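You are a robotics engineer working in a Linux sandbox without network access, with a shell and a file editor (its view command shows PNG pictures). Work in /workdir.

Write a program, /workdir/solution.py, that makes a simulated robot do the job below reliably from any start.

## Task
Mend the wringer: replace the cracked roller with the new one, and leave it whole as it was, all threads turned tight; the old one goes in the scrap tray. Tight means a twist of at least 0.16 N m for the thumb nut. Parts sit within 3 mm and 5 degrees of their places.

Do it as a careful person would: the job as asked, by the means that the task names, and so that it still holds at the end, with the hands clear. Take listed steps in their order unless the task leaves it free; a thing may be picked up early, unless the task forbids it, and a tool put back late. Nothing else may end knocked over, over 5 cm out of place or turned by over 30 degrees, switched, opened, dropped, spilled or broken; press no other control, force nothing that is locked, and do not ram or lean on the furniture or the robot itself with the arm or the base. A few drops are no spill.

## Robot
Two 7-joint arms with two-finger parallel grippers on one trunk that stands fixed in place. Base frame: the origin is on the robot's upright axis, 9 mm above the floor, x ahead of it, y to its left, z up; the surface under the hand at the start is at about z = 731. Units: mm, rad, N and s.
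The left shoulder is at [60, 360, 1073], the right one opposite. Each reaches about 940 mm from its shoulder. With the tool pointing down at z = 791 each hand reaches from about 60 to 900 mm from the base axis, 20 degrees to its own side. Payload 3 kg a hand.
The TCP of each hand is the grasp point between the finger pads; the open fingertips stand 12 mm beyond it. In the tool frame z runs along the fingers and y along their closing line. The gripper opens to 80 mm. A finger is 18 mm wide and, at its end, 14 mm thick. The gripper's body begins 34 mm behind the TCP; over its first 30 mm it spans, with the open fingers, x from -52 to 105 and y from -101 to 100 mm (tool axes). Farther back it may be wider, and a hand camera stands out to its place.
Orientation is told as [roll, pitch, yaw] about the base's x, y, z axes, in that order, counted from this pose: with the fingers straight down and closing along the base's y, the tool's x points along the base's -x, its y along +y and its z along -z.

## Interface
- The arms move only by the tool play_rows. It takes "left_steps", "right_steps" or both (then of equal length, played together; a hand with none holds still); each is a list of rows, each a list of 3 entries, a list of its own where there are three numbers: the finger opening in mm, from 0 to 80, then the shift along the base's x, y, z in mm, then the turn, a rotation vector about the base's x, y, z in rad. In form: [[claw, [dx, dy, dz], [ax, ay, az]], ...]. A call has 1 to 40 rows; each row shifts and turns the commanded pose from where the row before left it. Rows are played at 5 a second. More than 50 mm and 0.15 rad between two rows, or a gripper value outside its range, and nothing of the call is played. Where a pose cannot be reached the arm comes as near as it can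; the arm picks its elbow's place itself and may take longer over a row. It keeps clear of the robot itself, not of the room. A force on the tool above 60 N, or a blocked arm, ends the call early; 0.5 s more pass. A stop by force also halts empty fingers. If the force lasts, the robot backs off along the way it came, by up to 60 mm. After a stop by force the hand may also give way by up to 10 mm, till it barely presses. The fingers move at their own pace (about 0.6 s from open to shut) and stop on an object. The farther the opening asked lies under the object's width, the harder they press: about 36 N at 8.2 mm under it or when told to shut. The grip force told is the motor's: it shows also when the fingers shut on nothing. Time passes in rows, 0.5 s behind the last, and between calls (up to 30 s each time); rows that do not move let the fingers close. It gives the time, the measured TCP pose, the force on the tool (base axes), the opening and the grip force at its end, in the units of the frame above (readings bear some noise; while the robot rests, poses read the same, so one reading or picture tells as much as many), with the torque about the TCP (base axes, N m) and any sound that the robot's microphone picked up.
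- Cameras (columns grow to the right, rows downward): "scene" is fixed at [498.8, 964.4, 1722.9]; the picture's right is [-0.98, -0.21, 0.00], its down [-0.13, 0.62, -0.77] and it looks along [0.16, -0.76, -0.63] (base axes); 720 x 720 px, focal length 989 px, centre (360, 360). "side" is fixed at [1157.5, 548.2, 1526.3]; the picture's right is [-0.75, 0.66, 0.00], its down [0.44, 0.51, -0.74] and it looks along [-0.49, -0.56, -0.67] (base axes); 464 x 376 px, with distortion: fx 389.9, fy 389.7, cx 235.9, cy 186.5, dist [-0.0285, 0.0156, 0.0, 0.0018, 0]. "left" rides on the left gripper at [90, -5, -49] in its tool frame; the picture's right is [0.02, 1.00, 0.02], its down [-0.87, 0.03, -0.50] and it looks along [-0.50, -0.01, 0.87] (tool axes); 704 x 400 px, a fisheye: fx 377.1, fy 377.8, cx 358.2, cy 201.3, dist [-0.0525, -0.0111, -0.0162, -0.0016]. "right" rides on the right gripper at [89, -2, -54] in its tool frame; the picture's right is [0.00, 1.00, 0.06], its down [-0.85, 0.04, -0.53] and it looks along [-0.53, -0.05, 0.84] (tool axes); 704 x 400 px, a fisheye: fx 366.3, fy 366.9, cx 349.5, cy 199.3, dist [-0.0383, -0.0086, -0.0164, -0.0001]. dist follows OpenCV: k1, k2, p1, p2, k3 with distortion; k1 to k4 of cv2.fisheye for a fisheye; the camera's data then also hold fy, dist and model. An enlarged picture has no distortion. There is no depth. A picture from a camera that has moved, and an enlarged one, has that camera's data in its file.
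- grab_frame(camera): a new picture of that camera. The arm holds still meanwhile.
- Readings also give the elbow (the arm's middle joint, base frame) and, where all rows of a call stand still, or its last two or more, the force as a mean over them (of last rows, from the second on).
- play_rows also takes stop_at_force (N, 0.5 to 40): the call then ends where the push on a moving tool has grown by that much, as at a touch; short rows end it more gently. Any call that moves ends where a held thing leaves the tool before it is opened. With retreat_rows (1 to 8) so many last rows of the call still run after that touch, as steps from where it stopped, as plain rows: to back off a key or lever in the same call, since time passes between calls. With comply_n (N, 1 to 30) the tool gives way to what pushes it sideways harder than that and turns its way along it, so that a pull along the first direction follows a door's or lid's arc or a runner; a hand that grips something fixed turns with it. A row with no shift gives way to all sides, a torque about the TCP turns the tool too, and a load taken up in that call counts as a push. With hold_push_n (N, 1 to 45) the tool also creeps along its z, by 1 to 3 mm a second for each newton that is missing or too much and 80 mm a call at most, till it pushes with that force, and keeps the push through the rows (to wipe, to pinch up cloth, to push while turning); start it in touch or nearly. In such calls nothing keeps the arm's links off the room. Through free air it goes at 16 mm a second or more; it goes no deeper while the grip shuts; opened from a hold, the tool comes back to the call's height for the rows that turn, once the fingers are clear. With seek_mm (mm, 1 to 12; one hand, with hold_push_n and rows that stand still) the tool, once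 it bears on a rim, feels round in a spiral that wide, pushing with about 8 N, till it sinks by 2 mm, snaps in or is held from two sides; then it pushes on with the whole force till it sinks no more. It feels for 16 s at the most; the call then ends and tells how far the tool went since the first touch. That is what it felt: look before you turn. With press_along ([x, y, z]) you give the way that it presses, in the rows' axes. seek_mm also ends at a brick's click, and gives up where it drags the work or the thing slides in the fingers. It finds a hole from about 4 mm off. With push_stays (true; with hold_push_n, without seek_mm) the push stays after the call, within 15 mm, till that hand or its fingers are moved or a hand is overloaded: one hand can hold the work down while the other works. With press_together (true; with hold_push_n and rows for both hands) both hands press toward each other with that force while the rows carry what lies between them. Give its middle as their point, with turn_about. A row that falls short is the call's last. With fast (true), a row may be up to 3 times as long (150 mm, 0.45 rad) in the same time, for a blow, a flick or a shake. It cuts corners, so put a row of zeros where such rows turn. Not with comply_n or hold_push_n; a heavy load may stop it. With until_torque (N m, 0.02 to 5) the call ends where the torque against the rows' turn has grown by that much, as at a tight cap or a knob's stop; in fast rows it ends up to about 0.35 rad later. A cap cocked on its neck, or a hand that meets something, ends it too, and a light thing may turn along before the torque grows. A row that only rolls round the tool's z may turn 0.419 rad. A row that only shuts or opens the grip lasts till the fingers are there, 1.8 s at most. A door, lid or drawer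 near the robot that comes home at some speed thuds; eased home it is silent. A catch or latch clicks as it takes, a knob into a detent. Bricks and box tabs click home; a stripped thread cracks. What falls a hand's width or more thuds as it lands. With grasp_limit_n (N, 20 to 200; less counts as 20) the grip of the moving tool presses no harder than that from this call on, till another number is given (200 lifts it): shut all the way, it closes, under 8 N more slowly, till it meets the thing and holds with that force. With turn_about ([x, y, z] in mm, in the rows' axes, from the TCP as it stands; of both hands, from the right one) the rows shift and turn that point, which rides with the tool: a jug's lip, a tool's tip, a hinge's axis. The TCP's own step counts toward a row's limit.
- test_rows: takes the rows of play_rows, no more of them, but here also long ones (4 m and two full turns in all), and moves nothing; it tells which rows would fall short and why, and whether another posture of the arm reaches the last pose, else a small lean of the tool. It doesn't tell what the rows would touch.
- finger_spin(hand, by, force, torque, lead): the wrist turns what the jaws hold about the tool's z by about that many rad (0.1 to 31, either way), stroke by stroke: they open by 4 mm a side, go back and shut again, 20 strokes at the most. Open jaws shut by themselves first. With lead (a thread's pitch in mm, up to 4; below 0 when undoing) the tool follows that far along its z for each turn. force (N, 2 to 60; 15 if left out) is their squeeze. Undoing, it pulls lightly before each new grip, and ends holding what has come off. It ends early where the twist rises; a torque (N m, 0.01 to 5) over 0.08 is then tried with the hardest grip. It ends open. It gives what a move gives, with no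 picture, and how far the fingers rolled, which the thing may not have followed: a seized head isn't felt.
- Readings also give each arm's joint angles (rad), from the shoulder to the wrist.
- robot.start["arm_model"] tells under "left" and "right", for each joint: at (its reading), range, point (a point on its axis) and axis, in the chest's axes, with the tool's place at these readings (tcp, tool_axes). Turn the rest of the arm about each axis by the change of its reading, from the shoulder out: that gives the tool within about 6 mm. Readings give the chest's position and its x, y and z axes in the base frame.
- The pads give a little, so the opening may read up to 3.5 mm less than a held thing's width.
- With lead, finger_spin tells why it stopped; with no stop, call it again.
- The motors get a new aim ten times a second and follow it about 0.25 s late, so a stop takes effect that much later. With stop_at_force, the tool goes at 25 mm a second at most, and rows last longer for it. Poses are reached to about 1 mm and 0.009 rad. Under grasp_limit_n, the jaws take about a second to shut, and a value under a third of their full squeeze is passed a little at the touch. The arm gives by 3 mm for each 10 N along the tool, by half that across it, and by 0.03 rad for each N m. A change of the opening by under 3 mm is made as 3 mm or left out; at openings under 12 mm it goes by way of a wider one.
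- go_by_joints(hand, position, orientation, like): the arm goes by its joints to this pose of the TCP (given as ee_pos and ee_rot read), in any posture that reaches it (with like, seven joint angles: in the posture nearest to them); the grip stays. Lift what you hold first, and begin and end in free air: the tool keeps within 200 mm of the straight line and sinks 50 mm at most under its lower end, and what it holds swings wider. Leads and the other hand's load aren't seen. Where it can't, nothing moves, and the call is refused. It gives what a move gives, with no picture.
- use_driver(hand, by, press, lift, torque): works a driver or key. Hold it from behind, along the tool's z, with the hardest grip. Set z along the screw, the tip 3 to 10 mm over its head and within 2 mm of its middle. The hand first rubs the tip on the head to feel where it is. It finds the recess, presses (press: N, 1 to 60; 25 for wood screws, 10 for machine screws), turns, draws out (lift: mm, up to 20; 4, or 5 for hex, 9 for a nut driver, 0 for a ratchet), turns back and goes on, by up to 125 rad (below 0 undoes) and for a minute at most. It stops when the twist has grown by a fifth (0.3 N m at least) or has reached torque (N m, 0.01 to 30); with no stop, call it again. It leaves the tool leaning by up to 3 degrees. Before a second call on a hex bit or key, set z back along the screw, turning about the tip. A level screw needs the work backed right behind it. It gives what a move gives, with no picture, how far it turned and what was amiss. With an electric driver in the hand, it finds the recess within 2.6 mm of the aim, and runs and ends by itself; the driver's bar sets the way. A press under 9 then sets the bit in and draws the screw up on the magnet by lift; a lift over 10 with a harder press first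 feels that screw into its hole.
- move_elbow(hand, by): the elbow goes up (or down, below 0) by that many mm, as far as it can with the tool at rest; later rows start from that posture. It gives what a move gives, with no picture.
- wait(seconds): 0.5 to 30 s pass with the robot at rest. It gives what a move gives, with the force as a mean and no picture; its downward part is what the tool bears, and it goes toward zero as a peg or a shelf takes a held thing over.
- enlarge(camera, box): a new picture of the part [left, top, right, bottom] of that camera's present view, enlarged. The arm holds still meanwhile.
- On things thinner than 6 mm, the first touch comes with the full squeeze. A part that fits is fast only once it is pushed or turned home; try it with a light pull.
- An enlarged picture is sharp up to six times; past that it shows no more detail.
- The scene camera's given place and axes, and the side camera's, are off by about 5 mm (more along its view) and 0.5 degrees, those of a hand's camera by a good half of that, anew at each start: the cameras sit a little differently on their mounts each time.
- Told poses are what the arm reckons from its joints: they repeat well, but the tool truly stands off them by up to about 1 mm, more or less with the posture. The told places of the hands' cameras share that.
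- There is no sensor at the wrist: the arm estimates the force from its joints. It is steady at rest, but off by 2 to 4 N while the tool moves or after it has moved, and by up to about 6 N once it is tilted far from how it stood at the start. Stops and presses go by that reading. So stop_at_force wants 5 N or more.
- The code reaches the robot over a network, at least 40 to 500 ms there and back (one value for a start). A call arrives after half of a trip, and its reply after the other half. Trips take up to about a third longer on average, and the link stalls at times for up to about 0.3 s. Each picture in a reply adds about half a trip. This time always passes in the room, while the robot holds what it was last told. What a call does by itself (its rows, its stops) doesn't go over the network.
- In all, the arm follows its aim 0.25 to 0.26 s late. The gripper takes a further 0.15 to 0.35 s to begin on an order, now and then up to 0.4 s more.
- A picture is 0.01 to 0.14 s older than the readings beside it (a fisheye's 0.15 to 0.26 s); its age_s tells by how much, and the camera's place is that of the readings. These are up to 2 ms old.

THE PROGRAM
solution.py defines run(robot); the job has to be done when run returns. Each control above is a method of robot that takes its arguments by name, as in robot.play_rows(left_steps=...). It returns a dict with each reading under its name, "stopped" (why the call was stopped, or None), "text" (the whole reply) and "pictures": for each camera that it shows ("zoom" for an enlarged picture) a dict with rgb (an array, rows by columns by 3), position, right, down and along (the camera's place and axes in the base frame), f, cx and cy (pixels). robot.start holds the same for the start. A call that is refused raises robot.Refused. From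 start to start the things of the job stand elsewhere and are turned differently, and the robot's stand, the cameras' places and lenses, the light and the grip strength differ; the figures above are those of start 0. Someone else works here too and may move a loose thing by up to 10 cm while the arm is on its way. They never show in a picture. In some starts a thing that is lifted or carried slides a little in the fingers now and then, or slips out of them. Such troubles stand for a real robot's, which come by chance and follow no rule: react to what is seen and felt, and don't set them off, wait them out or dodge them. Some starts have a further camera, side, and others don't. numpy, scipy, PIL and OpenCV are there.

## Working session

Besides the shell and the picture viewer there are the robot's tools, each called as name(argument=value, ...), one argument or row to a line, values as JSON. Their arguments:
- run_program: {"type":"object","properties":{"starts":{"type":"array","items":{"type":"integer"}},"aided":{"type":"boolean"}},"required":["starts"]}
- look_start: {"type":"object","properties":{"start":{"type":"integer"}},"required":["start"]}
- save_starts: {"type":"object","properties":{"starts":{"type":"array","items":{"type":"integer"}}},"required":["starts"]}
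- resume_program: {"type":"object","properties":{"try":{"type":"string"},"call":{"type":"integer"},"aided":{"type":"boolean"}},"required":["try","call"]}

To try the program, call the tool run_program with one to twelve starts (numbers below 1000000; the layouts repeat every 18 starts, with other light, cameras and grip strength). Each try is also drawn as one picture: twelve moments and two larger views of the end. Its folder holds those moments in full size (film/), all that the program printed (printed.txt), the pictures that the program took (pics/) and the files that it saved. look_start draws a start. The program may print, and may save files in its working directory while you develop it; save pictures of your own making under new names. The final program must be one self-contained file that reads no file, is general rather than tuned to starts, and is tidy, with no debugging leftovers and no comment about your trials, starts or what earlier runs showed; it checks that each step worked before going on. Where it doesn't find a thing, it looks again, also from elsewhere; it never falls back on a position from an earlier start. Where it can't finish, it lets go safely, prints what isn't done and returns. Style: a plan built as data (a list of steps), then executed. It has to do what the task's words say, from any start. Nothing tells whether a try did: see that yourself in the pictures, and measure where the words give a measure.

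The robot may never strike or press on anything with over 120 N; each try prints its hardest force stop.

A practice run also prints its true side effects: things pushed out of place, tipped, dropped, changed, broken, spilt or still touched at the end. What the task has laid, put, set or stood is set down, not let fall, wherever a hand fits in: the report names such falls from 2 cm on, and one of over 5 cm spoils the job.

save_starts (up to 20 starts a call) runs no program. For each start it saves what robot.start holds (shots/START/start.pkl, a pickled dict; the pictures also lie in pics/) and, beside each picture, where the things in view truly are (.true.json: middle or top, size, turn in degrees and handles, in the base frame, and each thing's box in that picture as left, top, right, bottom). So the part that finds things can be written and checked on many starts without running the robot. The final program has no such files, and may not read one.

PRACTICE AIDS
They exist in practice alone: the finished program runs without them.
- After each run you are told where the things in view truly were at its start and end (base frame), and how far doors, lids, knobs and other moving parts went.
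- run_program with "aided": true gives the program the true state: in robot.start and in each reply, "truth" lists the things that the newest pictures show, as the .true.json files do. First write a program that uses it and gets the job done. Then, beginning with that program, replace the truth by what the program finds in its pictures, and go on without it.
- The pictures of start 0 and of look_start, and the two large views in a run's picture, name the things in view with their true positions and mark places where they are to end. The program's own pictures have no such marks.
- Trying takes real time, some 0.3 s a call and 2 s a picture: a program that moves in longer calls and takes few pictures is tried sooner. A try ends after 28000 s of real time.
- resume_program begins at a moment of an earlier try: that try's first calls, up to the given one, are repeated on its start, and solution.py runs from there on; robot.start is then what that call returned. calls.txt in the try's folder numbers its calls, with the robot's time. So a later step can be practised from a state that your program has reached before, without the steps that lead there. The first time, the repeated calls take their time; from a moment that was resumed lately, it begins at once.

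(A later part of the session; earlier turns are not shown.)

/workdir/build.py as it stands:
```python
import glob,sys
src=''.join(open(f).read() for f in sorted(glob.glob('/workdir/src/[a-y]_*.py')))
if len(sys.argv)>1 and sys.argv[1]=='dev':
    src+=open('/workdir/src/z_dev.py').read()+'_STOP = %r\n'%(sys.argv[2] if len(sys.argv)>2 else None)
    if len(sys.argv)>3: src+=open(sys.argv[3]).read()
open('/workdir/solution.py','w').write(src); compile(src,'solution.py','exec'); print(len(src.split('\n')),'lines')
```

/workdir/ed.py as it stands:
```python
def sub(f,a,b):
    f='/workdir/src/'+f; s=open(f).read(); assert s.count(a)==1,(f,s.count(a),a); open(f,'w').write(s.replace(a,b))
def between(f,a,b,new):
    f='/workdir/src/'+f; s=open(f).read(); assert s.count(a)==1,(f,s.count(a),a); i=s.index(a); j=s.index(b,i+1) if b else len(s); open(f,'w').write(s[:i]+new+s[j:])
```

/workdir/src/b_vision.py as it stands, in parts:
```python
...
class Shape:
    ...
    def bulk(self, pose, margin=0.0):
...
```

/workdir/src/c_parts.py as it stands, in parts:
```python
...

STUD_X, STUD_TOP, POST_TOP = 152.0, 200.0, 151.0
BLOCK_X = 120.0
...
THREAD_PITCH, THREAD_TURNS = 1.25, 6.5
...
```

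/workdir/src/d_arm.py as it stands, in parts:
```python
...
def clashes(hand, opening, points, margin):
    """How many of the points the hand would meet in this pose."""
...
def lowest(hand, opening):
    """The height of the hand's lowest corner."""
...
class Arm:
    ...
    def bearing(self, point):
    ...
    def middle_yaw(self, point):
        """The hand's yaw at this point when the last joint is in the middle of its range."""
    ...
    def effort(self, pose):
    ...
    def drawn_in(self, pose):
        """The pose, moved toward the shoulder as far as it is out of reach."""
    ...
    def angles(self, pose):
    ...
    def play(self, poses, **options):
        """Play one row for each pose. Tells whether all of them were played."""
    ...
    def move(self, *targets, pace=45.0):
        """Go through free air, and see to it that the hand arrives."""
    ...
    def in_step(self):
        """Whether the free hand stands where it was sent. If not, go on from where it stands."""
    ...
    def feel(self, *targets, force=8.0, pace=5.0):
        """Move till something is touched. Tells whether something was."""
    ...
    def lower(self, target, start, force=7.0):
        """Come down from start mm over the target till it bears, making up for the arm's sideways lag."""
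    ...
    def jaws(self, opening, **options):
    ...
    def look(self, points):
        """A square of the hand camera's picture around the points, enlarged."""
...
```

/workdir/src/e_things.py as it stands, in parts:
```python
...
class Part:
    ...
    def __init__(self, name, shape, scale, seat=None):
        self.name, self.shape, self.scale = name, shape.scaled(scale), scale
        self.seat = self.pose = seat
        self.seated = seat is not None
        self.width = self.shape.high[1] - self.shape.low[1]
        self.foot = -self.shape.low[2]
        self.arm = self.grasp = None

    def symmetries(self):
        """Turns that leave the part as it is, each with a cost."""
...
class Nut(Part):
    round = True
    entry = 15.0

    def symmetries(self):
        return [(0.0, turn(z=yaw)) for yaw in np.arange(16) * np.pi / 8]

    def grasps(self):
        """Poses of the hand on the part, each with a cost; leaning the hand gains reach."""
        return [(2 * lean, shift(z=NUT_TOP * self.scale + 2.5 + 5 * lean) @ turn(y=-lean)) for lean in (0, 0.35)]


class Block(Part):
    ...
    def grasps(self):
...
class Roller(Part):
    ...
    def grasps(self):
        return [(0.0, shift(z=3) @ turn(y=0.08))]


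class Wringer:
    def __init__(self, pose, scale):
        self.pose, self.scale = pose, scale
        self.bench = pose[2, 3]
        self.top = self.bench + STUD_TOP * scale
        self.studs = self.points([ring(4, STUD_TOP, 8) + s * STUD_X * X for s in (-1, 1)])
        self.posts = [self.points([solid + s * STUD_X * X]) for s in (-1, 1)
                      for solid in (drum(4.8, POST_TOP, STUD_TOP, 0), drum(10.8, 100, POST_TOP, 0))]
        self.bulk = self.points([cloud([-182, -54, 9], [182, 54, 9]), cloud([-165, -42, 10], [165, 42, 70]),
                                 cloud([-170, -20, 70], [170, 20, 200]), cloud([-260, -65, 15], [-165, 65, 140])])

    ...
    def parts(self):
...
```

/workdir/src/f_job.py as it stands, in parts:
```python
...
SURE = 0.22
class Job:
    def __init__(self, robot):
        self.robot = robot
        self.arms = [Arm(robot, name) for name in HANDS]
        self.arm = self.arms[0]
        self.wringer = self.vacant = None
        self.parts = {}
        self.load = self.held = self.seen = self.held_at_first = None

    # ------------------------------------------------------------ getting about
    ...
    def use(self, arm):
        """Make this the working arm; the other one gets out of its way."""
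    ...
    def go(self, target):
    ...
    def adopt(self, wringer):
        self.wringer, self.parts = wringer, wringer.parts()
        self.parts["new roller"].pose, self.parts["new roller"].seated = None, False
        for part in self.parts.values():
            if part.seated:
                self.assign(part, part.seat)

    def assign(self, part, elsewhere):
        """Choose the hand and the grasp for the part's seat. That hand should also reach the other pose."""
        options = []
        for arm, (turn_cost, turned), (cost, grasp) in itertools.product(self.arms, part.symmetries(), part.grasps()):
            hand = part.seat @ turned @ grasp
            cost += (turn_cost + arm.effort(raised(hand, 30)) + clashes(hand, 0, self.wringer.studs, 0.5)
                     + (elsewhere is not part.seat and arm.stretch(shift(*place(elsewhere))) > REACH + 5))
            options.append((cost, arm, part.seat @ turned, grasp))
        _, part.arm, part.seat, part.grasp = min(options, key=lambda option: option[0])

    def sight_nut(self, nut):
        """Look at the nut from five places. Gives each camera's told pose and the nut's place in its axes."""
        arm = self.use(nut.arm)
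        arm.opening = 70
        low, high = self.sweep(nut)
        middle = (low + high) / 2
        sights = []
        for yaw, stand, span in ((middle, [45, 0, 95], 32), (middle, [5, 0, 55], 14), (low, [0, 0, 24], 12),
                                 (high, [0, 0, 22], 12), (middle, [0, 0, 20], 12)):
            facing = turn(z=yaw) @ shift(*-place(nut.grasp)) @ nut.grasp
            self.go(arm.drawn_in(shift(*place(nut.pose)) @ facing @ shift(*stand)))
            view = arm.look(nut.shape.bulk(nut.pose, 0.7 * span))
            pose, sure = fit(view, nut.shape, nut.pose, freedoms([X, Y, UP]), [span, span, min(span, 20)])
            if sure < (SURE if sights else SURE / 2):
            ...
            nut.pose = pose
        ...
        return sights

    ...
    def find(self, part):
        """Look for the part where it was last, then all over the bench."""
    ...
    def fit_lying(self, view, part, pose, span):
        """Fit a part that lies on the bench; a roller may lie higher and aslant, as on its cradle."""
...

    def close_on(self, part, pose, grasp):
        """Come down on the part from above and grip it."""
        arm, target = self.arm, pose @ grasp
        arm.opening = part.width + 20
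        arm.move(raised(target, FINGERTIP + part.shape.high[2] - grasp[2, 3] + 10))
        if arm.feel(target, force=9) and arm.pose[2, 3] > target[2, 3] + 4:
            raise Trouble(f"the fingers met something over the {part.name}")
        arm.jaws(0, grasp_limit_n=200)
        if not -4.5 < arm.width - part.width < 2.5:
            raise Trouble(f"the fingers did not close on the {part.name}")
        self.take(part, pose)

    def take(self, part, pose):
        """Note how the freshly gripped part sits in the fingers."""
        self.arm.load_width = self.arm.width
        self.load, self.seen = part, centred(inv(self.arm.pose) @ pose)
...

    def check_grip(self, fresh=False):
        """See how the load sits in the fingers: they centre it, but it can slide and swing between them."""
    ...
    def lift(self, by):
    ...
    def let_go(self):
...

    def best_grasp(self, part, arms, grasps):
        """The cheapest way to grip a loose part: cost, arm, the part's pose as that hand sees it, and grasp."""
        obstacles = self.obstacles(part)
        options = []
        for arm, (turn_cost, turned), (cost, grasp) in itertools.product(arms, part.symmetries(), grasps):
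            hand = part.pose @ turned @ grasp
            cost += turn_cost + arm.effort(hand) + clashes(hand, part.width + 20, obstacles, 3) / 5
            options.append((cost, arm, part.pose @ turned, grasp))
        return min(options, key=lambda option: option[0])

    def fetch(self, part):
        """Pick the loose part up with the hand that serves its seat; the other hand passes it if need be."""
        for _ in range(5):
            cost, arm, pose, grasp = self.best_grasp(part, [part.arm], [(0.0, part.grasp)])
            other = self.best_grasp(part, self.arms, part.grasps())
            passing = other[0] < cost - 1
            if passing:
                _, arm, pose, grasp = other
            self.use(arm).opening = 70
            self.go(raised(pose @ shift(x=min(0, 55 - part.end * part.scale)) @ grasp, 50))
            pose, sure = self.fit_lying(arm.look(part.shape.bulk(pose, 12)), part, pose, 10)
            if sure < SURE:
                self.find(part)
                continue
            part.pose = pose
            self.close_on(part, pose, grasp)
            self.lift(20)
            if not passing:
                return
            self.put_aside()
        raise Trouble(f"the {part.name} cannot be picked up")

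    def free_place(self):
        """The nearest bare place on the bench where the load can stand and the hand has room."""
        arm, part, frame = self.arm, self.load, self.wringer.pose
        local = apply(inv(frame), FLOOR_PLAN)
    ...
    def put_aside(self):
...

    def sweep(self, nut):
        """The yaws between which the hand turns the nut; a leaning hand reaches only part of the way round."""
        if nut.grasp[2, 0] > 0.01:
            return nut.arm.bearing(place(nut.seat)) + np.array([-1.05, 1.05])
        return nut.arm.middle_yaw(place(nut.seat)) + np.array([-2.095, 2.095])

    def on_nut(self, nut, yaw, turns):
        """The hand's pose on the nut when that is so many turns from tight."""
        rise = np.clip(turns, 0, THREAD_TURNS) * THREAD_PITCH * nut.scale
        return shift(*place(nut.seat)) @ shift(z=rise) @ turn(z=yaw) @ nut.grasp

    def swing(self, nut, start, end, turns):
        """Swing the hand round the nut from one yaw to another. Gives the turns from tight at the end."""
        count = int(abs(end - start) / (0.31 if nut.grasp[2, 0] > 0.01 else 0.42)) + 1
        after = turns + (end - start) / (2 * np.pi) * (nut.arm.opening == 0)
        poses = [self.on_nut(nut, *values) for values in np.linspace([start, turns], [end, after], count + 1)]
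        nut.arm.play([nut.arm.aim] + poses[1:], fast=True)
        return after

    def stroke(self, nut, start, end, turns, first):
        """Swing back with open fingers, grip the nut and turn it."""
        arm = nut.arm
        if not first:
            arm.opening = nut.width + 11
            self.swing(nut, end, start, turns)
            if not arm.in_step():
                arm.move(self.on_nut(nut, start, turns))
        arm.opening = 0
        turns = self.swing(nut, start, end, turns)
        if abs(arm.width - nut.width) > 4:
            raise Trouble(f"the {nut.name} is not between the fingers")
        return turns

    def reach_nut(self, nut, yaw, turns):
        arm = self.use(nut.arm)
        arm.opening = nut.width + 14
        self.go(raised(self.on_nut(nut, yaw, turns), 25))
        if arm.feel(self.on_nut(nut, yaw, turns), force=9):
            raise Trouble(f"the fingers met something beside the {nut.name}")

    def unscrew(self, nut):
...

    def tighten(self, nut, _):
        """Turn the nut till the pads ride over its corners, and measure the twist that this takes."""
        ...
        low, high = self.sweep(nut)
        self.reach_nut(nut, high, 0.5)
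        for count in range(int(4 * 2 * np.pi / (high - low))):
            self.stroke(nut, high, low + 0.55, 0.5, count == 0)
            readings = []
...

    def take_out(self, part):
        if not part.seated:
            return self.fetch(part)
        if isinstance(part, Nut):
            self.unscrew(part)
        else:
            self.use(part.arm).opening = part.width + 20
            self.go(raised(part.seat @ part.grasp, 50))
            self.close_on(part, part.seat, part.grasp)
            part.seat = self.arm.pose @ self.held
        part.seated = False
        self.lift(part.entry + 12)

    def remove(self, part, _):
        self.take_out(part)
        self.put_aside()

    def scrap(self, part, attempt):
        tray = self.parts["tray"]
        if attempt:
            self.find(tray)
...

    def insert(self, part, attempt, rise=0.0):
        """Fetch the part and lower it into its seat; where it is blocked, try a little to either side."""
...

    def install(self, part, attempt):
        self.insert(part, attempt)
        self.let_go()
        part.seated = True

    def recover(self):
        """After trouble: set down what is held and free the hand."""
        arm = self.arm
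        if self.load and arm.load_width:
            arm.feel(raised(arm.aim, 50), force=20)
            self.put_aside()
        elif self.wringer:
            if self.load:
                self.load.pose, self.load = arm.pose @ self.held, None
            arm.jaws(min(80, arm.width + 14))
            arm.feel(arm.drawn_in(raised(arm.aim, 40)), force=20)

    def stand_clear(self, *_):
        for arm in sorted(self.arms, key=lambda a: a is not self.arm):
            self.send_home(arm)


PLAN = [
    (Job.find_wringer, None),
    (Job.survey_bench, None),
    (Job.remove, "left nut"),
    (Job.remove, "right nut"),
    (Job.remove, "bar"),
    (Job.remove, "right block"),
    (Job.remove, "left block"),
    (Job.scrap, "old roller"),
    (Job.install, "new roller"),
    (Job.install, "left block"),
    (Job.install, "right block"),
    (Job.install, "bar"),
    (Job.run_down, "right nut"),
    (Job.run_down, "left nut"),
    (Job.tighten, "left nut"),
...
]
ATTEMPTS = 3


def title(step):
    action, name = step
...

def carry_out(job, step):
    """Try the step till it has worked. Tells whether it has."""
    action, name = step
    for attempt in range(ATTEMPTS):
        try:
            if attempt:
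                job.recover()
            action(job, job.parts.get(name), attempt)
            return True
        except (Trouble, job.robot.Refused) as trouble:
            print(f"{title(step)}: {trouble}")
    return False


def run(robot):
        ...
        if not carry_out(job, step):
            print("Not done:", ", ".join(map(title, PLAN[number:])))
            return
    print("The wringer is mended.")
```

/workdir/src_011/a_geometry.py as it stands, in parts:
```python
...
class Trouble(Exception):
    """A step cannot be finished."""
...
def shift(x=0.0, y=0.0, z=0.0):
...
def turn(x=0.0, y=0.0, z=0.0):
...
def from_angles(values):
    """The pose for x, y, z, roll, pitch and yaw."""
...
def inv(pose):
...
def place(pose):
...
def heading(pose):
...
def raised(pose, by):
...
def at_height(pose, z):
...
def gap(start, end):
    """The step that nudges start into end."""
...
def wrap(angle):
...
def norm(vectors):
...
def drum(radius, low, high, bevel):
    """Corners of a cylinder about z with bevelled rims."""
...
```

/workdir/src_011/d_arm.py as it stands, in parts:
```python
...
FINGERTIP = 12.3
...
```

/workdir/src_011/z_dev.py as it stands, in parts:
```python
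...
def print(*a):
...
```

View /workdir/v/a.jpg

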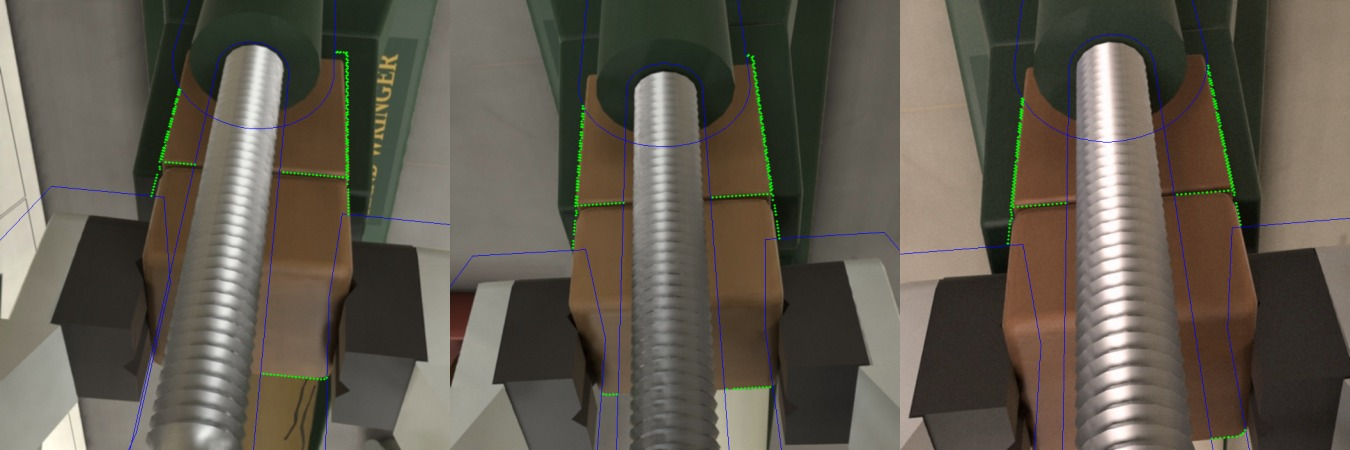

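```bash
cd /workdir && python - <<'EOF'
from ed import *
J='f_job.py'; E='e_things.py'
sub('c_parts.py','200.0, 151.0','200.0, 150.0'); sub(E,'drum(10.8,','drum(10.4,')
sub(E,'''    round = True
    entry = 15.0

''','''    round = True
    entry = 15.0

    def __init__(self, *args):
        super().__init__(*args)
        self.tight = shift(*place(self.seat))
        self.turns = self.thread = 0.0      # turns from tight: now, and where it comes off

''')
sub(E,'''        return [(0.0, shift(z=3) @ turn(y=0.08))]''','''        return [(abs(along) / 60, shift(along, 0, 3) @ turn(y=0.08)) for along in (0, -18, 18, -36, 36)]''')
between(J,'    def close_on(','    def take(self','''    def close_on(self, part, pose, grasp):
        """Come down on the part from above and grip it."""
        arm, target = self.arm, pose @ grasp
        arm.opening = part.width + 16
        arm.move(raised(target, FINGERTIP + part.shape.high[2] - grasp[2, 3] + 10))
        if arm.feel(target, force=9):
            if arm.pose[2, 3] > target[2, 3] + 4.5:
                raise Trouble(f"the fingers met something over the {part.name}")
            arm.play([raised(arm.aim, 1)])
        arm.jaws(0, grasp_limit_n=200)
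        if not -4.5 < arm.width - part.width < 2.5:
            raise Trouble(f"the fingers did not close on the {part.name}")
        self.take(part, pose)

''')
between(J,'    def best_grasp(','    def free_place(','''    def best_grasp(self, part, arms, grasps):
        """The cheapest way to grip a loose part: cost, arm, the part's pose as that hand sees it, and grasp."""
        obstacles = self.obstacles(part)
        options = []
        for arm, (turn_cost, turned), (cost, grasp) in itertools.product(arms, part.symmetries(), grasps):
            hand = part.pose @ turned @ grasp
            cost += (abs(hand[2, 1]) + arm.effort(hand) + clashes(hand, part.width + 16, obstacles, 3) / 5
                     + max(0, self.wringer.bench + 2 - lowest(hand, part.width + 16)))
            options.append((cost, arm, part.pose @ turned, grasp))
        return min(options, key=lambda option: option[0])

    def fetch(self, part):
        """Pick the loose part up with the hand that serves its seat; the other hand passes it if need be."""
        fitting = [(cost + self.awkwardness(part.arm, part.seat @ grasp), grasp) for cost, grasp in part.grasps()]
        for _ in range(5):
            cost, arm, pose, grasp = self.best_grasp(part, [part.arm], fitting)
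            other = self.best_grasp(part, self.arms, part.grasps())
            passing = other[0] < cost - min(fitting, key=lambda option: option[0])[0] - 1
            if passing:
                _, arm, pose, grasp = other
            self.use(arm).opening = 70
            self.go(arm.drawn_in(raised(pose @ shift(x=min(0, 55 - part.end * part.scale)) @ grasp, 50)))
            pose, sure = self.fit_lying(arm.look(part.shape.bulk(pose, 12)), part, pose, 10)
            if sure < SURE:
                self.find(part)
                continue
            part.pose = from_angles([*place(pose), 0, -np.arcsin(pose[2, 0]), heading(pose)])
            self.close_on(part, pose, grasp)
            self.lift(20)
            if not passing:
                return
            self.put_aside()
        raise Trouble(f"the {part.name} cannot be picked up")

''')
sub(J,'''            cost += (turn_cost + arm.effort(raised(hand, 30)) + clashes(hand, 0, self.wringer.studs, 0.5)
''','''            cost += (turn_cost + self.awkwardness(arm, hand)
''')
sub(J,'''    def sight_nut(self''','''    def awkwardness(self, arm, hand):
        """The cost of working at the wringer with the hand in this pose."""
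        return arm.effort(raised(hand, 30)) + clashes(hand, None, self.wringer.studs, 0.5)

    def sight_nut(self''')
sub(J,'clashes(hand, None, self.wringer.studs, 0.5)','clashes(hand, 0, self.wringer.studs[self.wringer.studs[:, 2] > hand[2, 3] + 5], 0.5)')
between(J,'    def sweep(self','    def tighten(','''    def sweep(self, nut):
        """The yaws between which the hand turns the nut; a leaning hand reaches only part of the way round."""
        if nut.grasp[2, 0] > 0.01:
            return nut.arm.bearing(place(nut.tight)) + np.array([-1.05, 1.05])
        return nut.arm.middle_yaw(place(nut.tight)) + np.array([-2.095, 2.095])

    def on_nut(self, nut, yaw, turns):
        """The hand's pose on the nut when that is so many turns from tight."""
        return raised(nut.tight, np.clip(turns, 0, THREAD_TURNS) * THREAD_PITCH * nut.scale) @ turn(z=yaw) @ nut.grasp

    def swing(self, nut, start, end):
        """Swing the hand round the nut from one yaw to another; shut fingers take it along."""
        count = int(abs(end - start) / (0.31 if nut.grasp[2, 0] > 0.01 else 0.42)) + 1
        after = nut.turns + (end - start) / (2 * np.pi) * (nut.arm.opening == 0)
        poses = [self.on_nut(nut, *values) for values in np.linspace([start, nut.turns], [end, after], count + 1)]
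        nut.arm.play([nut.arm.aim] + poses[1:], fast=True)
        nut.turns = max(after, 0)

    def stroke(self, nut, start, end):
        """Grip the nut and turn it. Fingers that still hold it open and swing back first."""
        arm = nut.arm
        if abs(wrap(heading(arm.aim) - start)) > 0.3:
            arm.opening = nut.width + 11
            self.swing(nut, arm.angles(arm.aim)[5], start)
            if not arm.in_step():
                arm.move(self.on_nut(nut, start, nut.turns))
        arm.opening = 0
        self.swing(nut, start, end)
        if abs(arm.width - nut.width) > 4:
            raise Trouble(f"the {nut.name} is not between the fingers")

    def reach_nut(self, nut, yaw, squeeze):
        arm = self.use(nut.arm)
        arm.opening = nut.width + 14
        self.go(raised(self.on_nut(nut, yaw, nut.turns), 25))
        arm.jaws(arm.opening, grasp_limit_n=squeeze)
        if arm.feel(self.on_nut(nut, yaw, nut.turns), force=9):
            raise Trouble(f"the fingers met something beside the {nut.name}")

    def unscrew(self, nut):
        """Turn the nut till it follows a light pull."""
        arm = nut.arm
        low, high = self.sweep(nut)
        self.reach_nut(nut, low, 200)
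        while nut.turns < 2 * THREAD_TURNS:
            self.stroke(nut, low, high)
            if nut.turns > THREAD_TURNS - 2.2:
                before, aim = arm.pose, arm.aim
                arm.play([at_height(aim, before[2, 3] + 4)] * 2)
                print("PULL", nut.name, nut.turns, gap(before, arm.pose)[:3])
                if arm.pose[2, 3] > before[2, 3] + 2:
                    nut.turns = nut.thread = nut.thread or min(nut.turns, THREAD_TURNS)
                    return self.take(nut, arm.pose @ inv(nut.grasp))
                arm.play([aim])
        nut.turns = 0
        raise Trouble(f"the {nut.name} does not come off")

    def run_down(self, nut, attempt):
        """Start the nut on its stud and turn it till it is nearly home."""
        arm = nut.arm
        low, high = self.sweep(nut)
        self.install(nut, attempt)
        nut.turns = nut.thread - 0.3
        self.reach_nut(nut, high, 28)
        while nut.turns > 0.3:
            self.stroke(nut, high, low)
        arm.jaws(nut.width + 14)
        arm.move(raised(arm.aim, 30))

''')
sub(J,'''        self.reach_nut(nut, high, 0.5)
        for count in range(int(4 * 2 * np.pi / (high - low))):
            self.stroke(nut, high, low + 0.55, 0.5, count == 0)''','''        self.reach_nut(nut, high, 200 if attempt else 28)
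        for _ in range(int(3 * 2 * np.pi / (high - low))):
            self.stroke(nut, high, low + 0.55)''')
sub(J,'def tighten(self, nut, _):','def tighten(self, nut, attempt):')
between(J,'    def take_out(','    def remove(','''    def take_out(self, part):
        """Get the part into its hand, from its seat or from the bench."""
        if not part.seated:
            return self.fetch(part)
        part.seated = not part.handled
        if isinstance(part, Nut):
            self.unscrew(part)
            seat = raised(self.arm.pose @ self.held, -4)
        else:
            self.use(part.arm).opening = part.width + 16
            self.go(raised(part.seat @ part.grasp, 50))
            self.close_on(part, part.seat, part.grasp)
            seat = self.arm.pose @ self.held
        if not part.handled:
            print("SEAT", part.name, gap(part.seat, seat))
            part.seat = shift(*place(seat)) @ turn(z=heading(seat))
        part.seated, part.handled = False, True
        self.lift(part.entry + 12)

''')
sub(E,'''        self.arm = self.grasp = None
''','''        self.arm = self.grasp = None
        self.handled = False
''')
sub(E,'    round = True\n    entry = 15.0','    round = True\n    entry = 9.0')
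sub(J,'''        self.parts["new roller"].pose, self.parts["new roller"].seated = None, False
''','''        spare = self.parts["new roller"]
        spare.pose, spare.seated, spare.handled = None, False, True
''')
between(J,'    def insert(','    def stand_clear(','''    def install(self, part, attempt):
        """Fetch the part and lower it into its seat; where it is blocked, try a little to either side."""
        self.take_out(part)
        arm = self.arm
        start = part.entry * part.scale + 4
        self.go(raised(part.seat @ inv(self.held), start + 14))
        sideways = [[0, 0], [1, 0], [-1, 0]] + [[[0, 1], [0, -1]], [[2, 0], [-2, 0]]][attempt % 2]
        for offset in part.play * np.array(sideways):
            slide = gap(self.held_at_first, self.check_grip())
            if norm(slide[:3]) > 6 or norm(slide[3:]) > 0.12:
                raise Trouble(f"the {part.name} has slid in the fingers")
            goal = part.seat @ shift(*offset)
            arm.lower(goal @ inv(self.held), start)
            miss = gap(goal, arm.pose @ self.check_grip())
            print("INS", part.name, offset, miss.round(3))
            if -6 < miss[2] < 2.8 and norm(miss[3:]) < (0.06 if part.end else 0.12):
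                self.let_go()
                part.seated = True
                return
            arm.move(at_height(arm.aim, (goal @ inv(self.held))[2, 3] + start + 14), pace=12)
        raise Trouble(f"the {part.name} does not go into its seat")

    def recover(self):
        """After trouble: set down what is held and free the hand. What fell over its seat may be back in it."""
        arm, part = self.arm, self.load
        if part and arm.load_width:
            arm.feel(raised(arm.aim, 50), force=20)
            self.put_aside()
        elif self.wringer:
            if part:
                pose, self.load = arm.pose @ self.held, None
                part.seated = norm(gap(part.seat, pose)[:2]) < 8
                part.pose = shift(*pose[:2, 3], self.wringer.bench + part.foot) @ turn(z=heading(pose))
            arm.jaws(min(80, arm.width + 14))
            arm.feel(arm.drawn_in(raised(arm.aim, 40)), force=20)

''')
between(J,'ATTEMPTS = 3','def title','ATTEMPTS = 5\n\n\n')
sub(J,'''def carry_out(job, step):
    """Try the step till it has worked. Tells whether it has."""
    action, name = step
    for attempt in range(ATTEMPTS):
        try:
            if attempt:
                job.recover()
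            action(job, job.parts.get(name), attempt)
            return True
        except (Trouble, job.robot.Refused) as trouble:
''','''def carry_out(job, step):
    """Try the step till it has worked. Tells whether it has."""
    action, name = step
    for attempt in range(ATTEMPTS):
        try:
            if job.troubled:
                job.recover()
            action(job, job.parts.get(name), attempt)
            job.troubled = False
            return True
        except (Trouble, job.robot.Refused) as trouble:
            job.troubled = True
''')
sub(J,'''            print("Not done:", ", ".join(map(title, PLAN[number:])))
''','''            carry_out(job, PLAN[-1])
            print("Not done:", ", ".join(map(title, PLAN[number:-1])))
''')
sub(J,'''        self.parts = {}
''','''        self.parts = {}
        self.troubled = False
''')
sub('z_dev.py','e[:110]','e[:170]')
EOF
python build.py dev && python t7.py | cut -c1-250
```

```text
1365 lines
0 bba R r0.0 p0.00 y1.5 666| oro R r0.0 p0.08 y1.5 672| lnu L r0.0 p-0.35 y-1.3 687| lbl R r-0.0 p-0.35 y1.5 683| rnu R r0.0 p0.00 y1.1 624| rbl R r0.0 p0.00 y1.5 629|
1 bba R r0.0 p-0.08 y1.6 689| oro R r-0.1 p0.08 y1.6 676| lnu L r0.0 p0.00 y-1.2 677| lbl L r0.0 p0.00 y-1.6 685| rnu R r0.0 p0.00 y1.2 651| rbl R r0.0 p0.00 y1.6 656|
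2 bba R r0.0 p0.00 y1.6 688| oro R r0.0 p0.08 y1.6 694| lnu L r0.0 p0.00 y-1.2 702| lbl L r0.0 p-0.15 y-1.6 700| rnu R r0.0 p0.00 y1.2 649| rbl R r0.0 p0.00 y1.6 654|
3 bba R r0.0 p0.00 y1.6 690| oro R r0.0 p0.08 y1.6 696| lnu L r0.0 p0.00 y-1.2 689| lbl L r0.0 p-0.15 y-1.6 687| rnu R r0.0 p0.00 y1.2 650| rbl R r0.0 p0.00 y1.6 655|
4 bba R r0.0 p0.00 y1.6 686| oro R r0.0 p0.08 y1.6 690| lnu L r0.0 p0.00 y-1.2 686| lbl L r0.0 p0.00 y-1.6 694| rnu R r0.0 p0.00 y1.2 642| rbl R r0.0 p0.00 y1.6 647|
5 bba R r0.0 p0.00 y1.6 681| oro R r0.0 p0.08 y1.6 686| lnu L r0.0 p0.00 y-1.2 680| lbl L r0.0 p0.00 y-1.6 690| rnu R r0.0 p0.00 y1.2 640| rbl R r0.0 p0.00 y1.6 645|
6 bba R r-0.0 p-0.08 y1.5 693| oro R r-0.1 p0.08 y1.5 685| lnu L r0.0 p0.00 y-1.3 682| lbl L r0.0 p0.00 y-1.7 688| rnu R r0.0 p0.00 y1.1 642| rbl R r0.0 p0.00 y1.5 651|
7 bba L r0.0 p-0.15 y-1.5 693| oro L r0.1 p0.08 y-1.5 693| lnu L r0.0 p0.00 y-1.1 647| lbl L r0.0 p0.00 y-1.5 656| rnu R r0.0 p0.00 y1.2 674| rbl R r0.0 p0.00 y1.6 680|
8 bba R r0.0 p0.00 y1.5 665| oro R r0.0 p0.08 y1.5 669| lnu L r0.0 p-0.35 y-1.3 687| lbl R r-0.0 p-0.35 y1.5 683| rnu R r0.0 p0.00 y1.1 623| rbl R r0.0 p0.00 y1.5 627|
9 bba R r0.0 p0.00 y1.4 638| oro R r0.0 p0.08 y1.4 643| lnu L r-0.0 p-0.35 y-1.3 673| lbl R r0.0 p0.00 y1.4 691| rnu R r0.0 p0.00 y1.1 595| rbl R r0.0 p0.00 y1.4 600|
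10 bba L r0.0 p0.00 y-1.4 693| oro L r0.1 p0.08 y-1.4 678| lnu L r0.0 p0.00 y-1.1 632| lbl L r0.0 p0.00 y-1.4 641| rnu R r0.0 p0.00 y1.3 696| rbl R r0.0 p-0.15 y1.7 694|
11 bba R r0.0 p0.00 y1.5 664| oro R r-0.0 p0.08 y1.5 670| lnu L r0.0 p-0.35 y-1.2 657| lbl R r0.0 p-0.35 y1.5 681| rnu R r0.0 p0.00 y1.1 621| rbl R r0.0 p0.00 y1.5 626|
12 bba L r0.0 p-0.08 y-1.5 691| oro L r0.3 p0.08 y-1.4 684| lnu L r0.0 p0.00 y-1.1 657| lbl L r0.0 p0.00 y-1.5 666| rnu R r0.0 p0.00 y1.3 695| rbl R r0.0 p-0.15 y1.7 693|
13 bba L r0.0 p0.00 y-0.9 500| oro L r0.0 p0.08 y-0.9 507| lnu L r0.0 p0.00 y-0.5 447| lbl L r0.0 p0.00 y-0.9 453| rnu L r0.0 p0.00 y-0.9 583| rbl L r0.0 p0.00 y-0.9 561|
14 bba R r0.0 p-0.15 y1.6 693| oro R r-0.3 p0.08 y1.6 676| lnu L r0.0 p0.00 y-1.1 674| lbl L r0.0 p0.00 y-1.5 683| rnu R r0.0 p0.00 y1.2 674| rbl R r0.0 p0.00 y1.6 679|
15 bba R r0.0 p0.00 y1.5 661| oro R r-0.0 p0.08 y1.5 664| lnu L r0.0 p-0.35 y-1.2 667| lbl R r0.0 p-0.15 y1.5 694| rnu R r0.0 p0.00 y0.7 621| rbl R r0.0 p0.00 y1.5 625|
16 bba L r0.0 p-0.15 y-1.5 692| oro L r0.3 p0.08 y-1.4 682| lnu L r0.0 p0.00 y-1.1 656| lbl L r0.0 p0.00 y-1.5 665| rnu R r0.0 p0.00 y1.3 692| rbl R r0.0 p-0.15 y1.7 689|
17 bba L r0.0 p-0.15 y-1.5 691| oro L r0.1 p0.08 y-1.5 691| lnu L r0.0 p0.00 y-1.1 647| lbl L r0.0 p0.00 y-1.5 656| rnu R r0.0 p0.00 y1.3 687| rbl R r0.0 p0.00 y1.7 693|
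```

```bash
cd /workdir && python - <<'EOF'
from ed import *
J='f_job.py'
sub(J,'part.seat = shift(*place(seat)) @ turn(z=heading(seat))','part.seat = seat')
EOF
python build.py dev
```

```text
1365 lines
```

run_program(
  starts=[0,1,3,4,7,8,11,13,14,16],
  aided=true,
)

```text
start 0: the program ran to its end; ended at 902 s after 485 calls; force stops 0; side effects: none; picture: runs/012_start0/film.png
truly, at the start (base frame, mm): new roller middle [792.0, 205.0, 749.0], turned -101.0 degrees; bearing block middle [792.0, -29.0, 867.0], turned -96.0 degrees; bearing block middle [769.0, -252.0, 867.0], turned -96.0 degrees; pressure bar middle [780.0, -141.0, 897.0], turned -96.0 degrees; thumb nut middle [795.0, 1.0, 910.0], turned -96.0 degrees; thumb nut middle [765.0, -282.0, 910.0], turned -96.0 degrees; cracked roller middle [780.0, -141.0, 839.0], turned -96.0 degrees; scrap tray top [601.0, -423.0, 735.0], turned -106.0 degrees; scrap tray middle [601.0, -423.0, 745.0], turned -106.0 degrees; wringer crank middle [779.0, -158.0, 805.0], turned to -0.0 degrees (shut 0.0, open 360.0)
truly, at the end (base frame, mm): new roller middle [781.0, -140.0, 839.0], turned -96.0 degrees; bearing block middle [792.0, -28.0, 867.0], turned -96.0 degrees; bearing block middle [769.0, -253.0, 867.0], turned -96.0 degrees; pressure bar middle [780.0, -142.0, 896.0], turned -96.0 degrees; thumb nut middle [795.0, 1.0, 910.0], turned -12.0 degrees; thumb nut middle [765.0, -282.0, 910.0], turned -11.0 degrees; cracked roller middle [601.0, -424.0, 753.0], turned -106.0 degrees; scrap tray top [601.0, -423.0, 735.0], turned -106.0 degrees; scrap tray middle [601.0, -423.0, 745.0], turned -106.0 degrees
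truly, parts that move: wringer crank turns from 0 (shut) to 360 (open) degrees: -0 at the start, -0 to -0 on the way, -0 at the end
run down left nut: it slipped out of the fingers
The wringer is mended.

start 1: the program ran to its end; ended at 764 s after 416 calls; force stops 0; side effects: none; picture: runs/012_start1/film.png
truly, at the start (base frame, mm): new roller middle [650.0, 145.0, 764.0], turned -121.0 degrees; bearing block middle [777.0, 72.0, 888.0], turned -90.0 degrees; bearing block middle [775.0, -165.0, 888.0], turned -90.0 degrees; pressure bar middle [776.0, -47.0, 919.0], turned -90.0 degrees; thumb nut middle [778.0, 103.0, 934.0], turned -90.0 degrees; thumb nut middle [775.0, -197.0, 934.0], turned -90.0 degrees; cracked roller middle [776.0, -47.0, 859.0], turned -90.0 degrees; scrap tray top [629.0, -317.0, 749.0], turned -95.0 degrees; roller cradle middle [632.0, 214.0, 751.0], turned -118.0 degrees; wringer crank middle [776.0, -65.0, 822.0], turned to -0.0 degrees (shut 0.0, open 360.0); scrap tray middle [629.0, -317.0, 759.0], turned -95.0 degrees
truly, at the end (base frame, mm): new roller middle [777.0, -46.0, 858.0], turned 89.0 degrees; bearing block middle [777.0, 72.0, 888.0], turned -90.0 degrees; bearing block middle [775.0, -166.0, 888.0], turned -91.0 degrees; pressure bar middle [776.0, -46.0, 919.0], turned -90.0 degrees; thumb nut middle [778.0, 103.0, 934.0], turned 97.0 degrees; thumb nut middle [775.0, -197.0, 934.0], turned 28.0 degrees; cracked roller middle [631.0, -318.0, 768.0], turned -94.0 degrees; scrap tray top [631.0, -317.0, 749.0], turned -95.0 degrees; scrap tray middle [631.0, -317.0, 759.0], turned -95.0 degrees
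truly, parts that move: wringer crank turns from 0 (shut) to 360 (open) degrees: -0 at the start, -0 to -0 on the way, -0 at the end
install new roller: the fingers met something over the new roller
The wringer is mended.

start 3: the program ran to its end; ended at 896 s after 429 calls; force stops 0; side effects: none; picture: runs/012_start3/film.png
truly, at the start (base frame, mm): new roller middle [707.0, 174.0, 752.0], turned -88.0 degrees; bearing block middle [780.0, 44.0, 870.0], turned -90.0 degrees; bearing block middle [780.0, -181.0, 870.0], turned -90.0 degrees; pressure bar middle [780.0, -68.0, 900.0], turned -90.0 degrees; thumb nut middle [780.0, 74.0, 914.0], turned -90.0 degrees; thumb nut middle [780.0, -211.0, 914.0], turned -90.0 degrees; cracked roller middle [780.0, -68.0, 842.0], turned -90.0 degrees; scrap tray top [626.0, -374.0, 738.0], turned -80.0 degrees; roller cradle middle [636.0, 149.0, 740.0], turned -102.0 degrees
truly, at the end (base frame, mm): new roller middle [779.0, -68.0, 842.0], turned -90.0 degrees; bearing block middle [781.0, 45.0, 870.0], turned -90.0 degrees; bearing block middle [780.0, -181.0, 870.0], turned -90.0 degrees; pressure bar middle [780.0, -69.0, 900.0], turned -90.0 degrees; thumb nut middle [780.0, 74.0, 914.0], turned 17.0 degrees; thumb nut middle [780.0, -211.0, 914.0], turned 19.0 degrees; cracked roller middle [609.0, -378.0, 757.0], turned -80.0 degrees; scrap tray top [627.0, -375.0, 738.0], turned -80.0 degrees; scrap tray middle [627.0, -375.0, 748.0], turned -80.0 degrees
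truly, parts that move: wringer crank turns from 0 (shut) to 360 (open) degrees: -0 at the start, -0 to -0 on the way, -0 at the end
install new roller: the fingers met something over the new roller
install new roller: the fingers met something over the new roller
install new roller: the new roller has slid in the fingers
The wringer is mended.

start 4: the program ran to its end; ended at 1062 s after 677 calls; force stops 0; side effects: none; picture: runs/012_start4/film.png
truly, at the start (base frame, mm): new roller middle [679.0, 131.0, 767.0], turned -86.0 degrees; bearing block middle [775.0, 50.0, 891.0], turned -91.0 degrees; bearing block middle [773.0, -186.0, 891.0], turned -91.0 degrees; pressure bar middle [774.0, -68.0, 922.0], turned -91.0 degrees; thumb nut middle [776.0, 81.0, 936.0], turned -91.0 degrees; thumb nut middle [773.0, -217.0, 936.0], turned -91.0 degrees; cracked roller middle [774.0, -68.0, 862.0], turned -91.0 degrees; scrap tray top [627.0, -331.0, 752.0], turned -85.0 degrees; scrap tray middle [627.0, -331.0, 763.0], turned -85.0 degrees; wringer crank middle [774.0, -86.0, 826.0], turned to -0.0 degrees (shut 0.0, open 360.0)
truly, at the end (base frame, mm): new roller middle [775.0, -67.0, 861.0], turned -91.0 degrees; bearing block middle [754.0, 334.0, 762.0], turned 90.0 degrees; bearing block middle [776.0, 50.0, 893.0], turned -91.0 degrees; pressure bar middle [765.0, -525.0, 756.0], turned -102.0 degrees; thumb nut middle [774.0, 215.0, 755.0], turned -31.0 degrees; thumb nut middle [624.0, -104.0, 755.0], turned -115.0 degrees; cracked roller middle [630.0, -333.0, 772.0], turned -85.0 degrees; scrap tray top [627.0, -331.0, 752.0], turned -85.0 degrees; scrap tray middle [627.0, -331.0, 763.0], turned -85.0 degrees
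truly, parts that move: wringer crank turns from 0 (shut) to 360 (open) degrees: -0 at the start, -0 to -0 on the way, -0 at the end
remove left block: it slipped out of the fingers
install right block: the right block cannot be picked up
install right block: the right block cannot be picked up
install right block: the right block cannot be picked up
install right block: the right block cannot be picked up
install right block: the right block cannot be picked up
Not done: install right block, install bar, run down right nut, run down left nut, tighten

start 7: the program ran to its end; ended at 907 s after 455 calls; force stops 1, the hardest at 60 N; side effects: none; picture: runs/012_start7/film.png
truly, at the start (base frame, mm): new roller middle [634.0, 213.0, 757.0], turned -118.0 degrees; bearing block middle [767.0, 132.0, 876.0], turned -86.0 degrees; bearing block middle [783.0, -105.0, 876.0], turned -86.0 degrees; pressure bar middle [775.0, 13.0, 907.0], turned -86.0 degrees; thumb nut middle [765.0, 164.0, 921.0], turned -86.0 degrees; thumb nut middle [786.0, -137.0, 921.0], turned -86.0 degrees; cracked roller middle [775.0, 13.0, 846.0], turned -86.0 degrees; scrap tray top [650.0, -269.0, 736.0], turned -99.0 degrees
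truly, at the end (base frame, mm): new roller middle [776.0, 14.0, 846.0], turned -86.0 degrees; bearing block middle [766.0, 133.0, 876.0], turned -86.0 degrees; bearing block middle [783.0, -106.0, 876.0], turned -86.0 degrees; pressure bar middle [775.0, 14.0, 907.0], turned 94.0 degrees; thumb nut middle [765.0, 164.0, 921.0], turned -64.0 degrees; thumb nut middle [786.0, -137.0, 921.0], turned -70.0 degrees; cracked roller middle [651.0, -268.0, 756.0], turned -98.0 degrees; scrap tray top [651.0, -269.0, 736.0], turned -99.0 degrees
truly, parts that move: wringer crank turns from 0 (shut) to 360 (open) degrees: -0 at the start, -0 to -0 on the way, -0 at the end
The wringer is mended.

start 8: the program ran to its end; ended at 468 s after 239 calls; force stops 0; side effects: wringer new is still touched; picture: runs/012_start8/film.png
truly, at the start (base frame, mm): new roller middle [664.0, 201.0, 760.0], turned -93.0 degrees; bearing block middle [793.0, -30.0, 877.0], turned -96.0 degrees; bearing block middle [767.0, -264.0, 877.0], turned -96.0 degrees; pressure bar middle [780.0, -147.0, 908.0], turned -96.0 degrees; thumb nut middle [797.0, 1.0, 922.0], turned -96.0 degrees; thumb nut middle [764.0, -295.0, 922.0], turned -96.0 degrees; cracked roller middle [780.0, -147.0, 848.0], turned -96.0 degrees; scrap tray top [617.0, -420.0, 738.0], turned -100.0 degrees; roller cradle middle [664.0, 201.0, 741.0], turned -93.0 degrees
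truly, at the end (base frame, mm): new roller middle [666.0, 201.0, 1225.0], turned -93.0 degrees; bearing block middle [624.0, 15.0, 758.0], turned -96.0 degrees; bearing block middle [654.0, -126.0, 758.0], turned -96.0 degrees; pressure bar middle [722.0, -605.0, 742.0], turned -96.0 degrees; thumb nut middle [663.0, -44.0, 741.0], turned 85.0 degrees; thumb nut middle [624.0, -195.0, 741.0], turned 119.0 degrees; cracked roller middle [620.0, -421.0, 758.0], turned -100.0 degrees; scrap tray top [617.0, -420.0, 738.0], turned -101.0 degrees; scrap tray middle [617.0, -420.0, 749.0], turned -101.0 degrees
truly, parts that move: wringer crank turns from 0 (shut) to 360 (open) degrees: -0 at the start, -0 to -0 on the way, -0 at the end
install new roller: there is no room on the bench for the new roller
install new roller: there is no room on the bench for the new roller
install new roller: there is no room on the bench for the new roller
install new roller: there is no room on the bench for the new roller
install new roller: there is no room on the bench for the new roller
stand clear: there is no room on the bench for the new roller
stand clear: there is no room on the bench for the new roller
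stand clear: there is no room on the bench for the new roller
stand clear: there is no room on the bench for the new roller
stand clear: there is no room on the bench for the new roller
Not done: install new roller, install left block, install right block, install bar, run do

start 11: the program ran to its end; ended at 1976 s after 1232 calls; force stops 0; side effects: none; picture: runs/012_start11/film.png
truly, at the start (base frame, mm): new roller middle [708.0, 208.0, 755.0], turned -107.0 degrees; bearing block middle [775.0, 2.0, 870.0], turned -94.0 degrees; bearing block middle [760.0, -222.0, 870.0], turned -94.0 degrees; pressure bar middle [768.0, -110.0, 899.0], turned -94.0 degrees; thumb nut middle [777.0, 32.0, 913.0], turned -94.0 degrees; thumb nut middle [758.0, -252.0, 913.0], turned -94.0 degrees; cracked roller middle [768.0, -110.0, 842.0], turned -94.0 degrees; scrap tray top [615.0, -373.0, 737.0], turned -105.0 degrees; roller cradle middle [751.0, 256.0, 739.0], turned -66.0 degrees; wringer crank middle [766.0, -127.0, 807.0], turned to -0.0 degrees (shut 0.0, open 360.0)
truly, at the end (base frame, mm): new roller middle [768.0, -110.0, 841.0], turned -94.0 degrees; bearing block middle [613.0, 159.0, 747.0], turned -15.0 degrees; bearing block middle [645.0, -67.0, 756.0], turned -94.0 degrees; pressure bar middle [724.0, -545.0, 740.0], turned -94.0 degrees; thumb nut middle [635.0, 26.0, 739.0], turned -53.0 degrees; thumb nut middle [625.0, -145.0, 739.0], turned -116.0 degrees; cracked roller middle [617.0, -374.0, 755.0], turned -105.0 degrees; scrap tray top [615.0, -373.0, 737.0], turned -105.0 degrees; scrap tray middle [615.0, -373.0, 747.0], turned -105.0 degrees
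truly, parts that move: wringer crank turns from 0 (shut) to 360 (open) degrees: -0 at the start, -0 to -0 on the way, -0 at the end
scrap old roller: it slipped out of the fingers
install new roller: the new roller does not go into its seat
install new roller: the new roller has slid in the fingers
install new roller: the new roller does not go into its seat
install left block: the left block does not go into its seat
install left block: it slipped out of the fingers
install left block: the left block cannot be picked up
install left block: the left block cannot be picked up
install left block: the left block cannot be picked up
Not done: install left block, install right block, install bar, run down right nut, run do

start 13: the program ran to its end; ended at 786 s after 434 calls; force stops 0; side effects: none; picture: runs/012_start13/film.png
truly, at the start (base frame, mm): new roller middle [304.0, 559.0, 768.0], turned -54.0 degrees; bearing block middle [563.0, 557.0, 878.0], turned -49.0 degrees; bearing block middle [708.0, 389.0, 878.0], turned -49.0 degrees; pressure bar middle [635.0, 473.0, 907.0], turned -49.0 degrees; thumb nut middle [544.0, 580.0, 921.0], turned -49.0 degrees; thumb nut middle [727.0, 366.0, 921.0], turned -49.0 degrees; cracked roller middle [635.0, 473.0, 850.0], turned -49.0 degrees; scrap tray top [707.0, 176.0, 747.0], turned -49.0 degrees; scrap tray middle [707.0, 176.0, 757.0], turned -49.0 degrees; roller cradle middle [304.0, 559.0, 750.0], turned -54.0 degrees
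truly, at the end (base frame, mm): new roller middle [634.0, 473.0, 850.0], turned -49.0 degrees; bearing block middle [563.0, 558.0, 878.0], turned -49.0 degrees; bearing block middle [707.0, 389.0, 878.0], turned -49.0 degrees; pressure bar middle [635.0, 473.0, 907.0], turned -49.0 degrees; thumb nut middle [544.0, 580.0, 921.0], turned 25.0 degrees; thumb nut middle [727.0, 366.0, 921.0], turned 6.0 degrees; cracked roller middle [705.0, 176.0, 766.0], turned -49.0 degrees; scrap tray top [707.0, 176.0, 747.0], turned -49.0 degrees; roller cradle middle [304.0, 559.0, 750.0], turned -54.0 degrees; wringer crank middle [646.0, 460.0, 817.0], turned to -0.0 degrees (shut 0.0, open 360.0)
truly, parts that move: wringer crank turns from 0 (shut) to 360 (open) degrees: -0 at the start, -0 to -0 on the way, -0 at the end
The wringer is mended.

start 14: the program ran to its end; ended at 942 s after 404 calls; force stops 0; side effects: none; picture: runs/012_start14/film.png
truly, at the start (base frame, mm): new roller middle [684.0, 335.0, 772.0], turned -99.0 degrees; bearing block middle [783.0, 100.0, 889.0], turned -88.0 degrees; bearing block middle [793.0, -136.0, 889.0], turned -88.0 degrees; pressure bar middle [788.0, -18.0, 920.0], turned -88.0 degrees; thumb nut middle [782.0, 132.0, 934.0], turned -88.0 degrees; thumb nut middle [794.0, -167.0, 934.0], turned -88.0 degrees; cracked roller middle [788.0, -18.0, 860.0], turned -88.0 degrees; scrap tray top [655.0, -295.0, 750.0], turned -85.0 degrees; scrap tray middle [655.0, -295.0, 761.0], turned -85.0 degrees
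truly, at the end (base frame, mm): new roller middle [788.0, -17.0, 860.0], turned -88.0 degrees; bearing block middle [783.0, 101.0, 889.0], turned -88.0 degrees; bearing block middle [793.0, -136.0, 889.0], turned -87.0 degrees; pressure bar middle [788.0, -18.0, 920.0], turned -88.0 degrees; thumb nut middle [782.0, 132.0, 934.0], turned 33.0 degrees; thumb nut middle [794.0, -167.0, 934.0], turned 32.0 degrees; cracked roller middle [654.0, -296.0, 770.0], turned -85.0 degrees; scrap tray top [656.0, -295.0, 750.0], turned -85.0 degrees
truly, parts that move: wringer crank turns from 0 (shut) to 360 (open) degrees: -0 at the start, -0 to -0 on the way, -0 at the end
The wringer is mended.

start 16: the program ran to its end; ended at 887 s after 458 calls; force stops 0; side effects: none; picture: runs/012_start16/film.png
truly, at the start (base frame, mm): new roller middle [733.0, 378.0, 762.0], turned -116.0 degrees; bearing block middle [775.0, 125.0, 879.0], turned -84.0 degrees; bearing block middle [797.0, -97.0, 879.0], turned -84.0 degrees; pressure bar middle [786.0, 14.0, 909.0], turned -84.0 degrees; thumb nut middle [773.0, 154.0, 922.0], turned -84.0 degrees; thumb nut middle [800.0, -127.0, 922.0], turned -84.0 degrees; cracked roller middle [786.0, 14.0, 852.0], turned -84.0 degrees; scrap tray top [671.0, -270.0, 748.0], turned -94.0 degrees; scrap tray middle [671.0, -270.0, 758.0], turned -94.0 degrees; wringer crank middle [788.0, -3.0, 817.0], turned to -0.0 degrees (shut 0.0, open 360.0)
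truly, at the end (base frame, mm): new roller middle [786.0, 13.0, 851.0], turned -84.0 degrees; bearing block middle [775.0, 125.0, 879.0], turned -84.0 degrees; bearing block middle [797.0, -98.0, 879.0], turned -84.0 degrees; pressure bar middle [786.0, 14.0, 908.0], turned 96.0 degrees; thumb nut middle [773.0, 154.0, 922.0], turned -41.0 degrees; thumb nut middle [800.0, -127.0, 922.0], turned -87.0 degrees; cracked roller middle [655.0, -270.0, 767.0], turned -94.0 degrees; scrap tray top [671.0, -270.0, 748.0], turned -94.0 degrees
truly, parts that move: wringer crank turns from 0 (shut) to 360 (open) degrees: -0 at the start, -0 to -0 on the way, -0 at the end
The wringer is mended.
```

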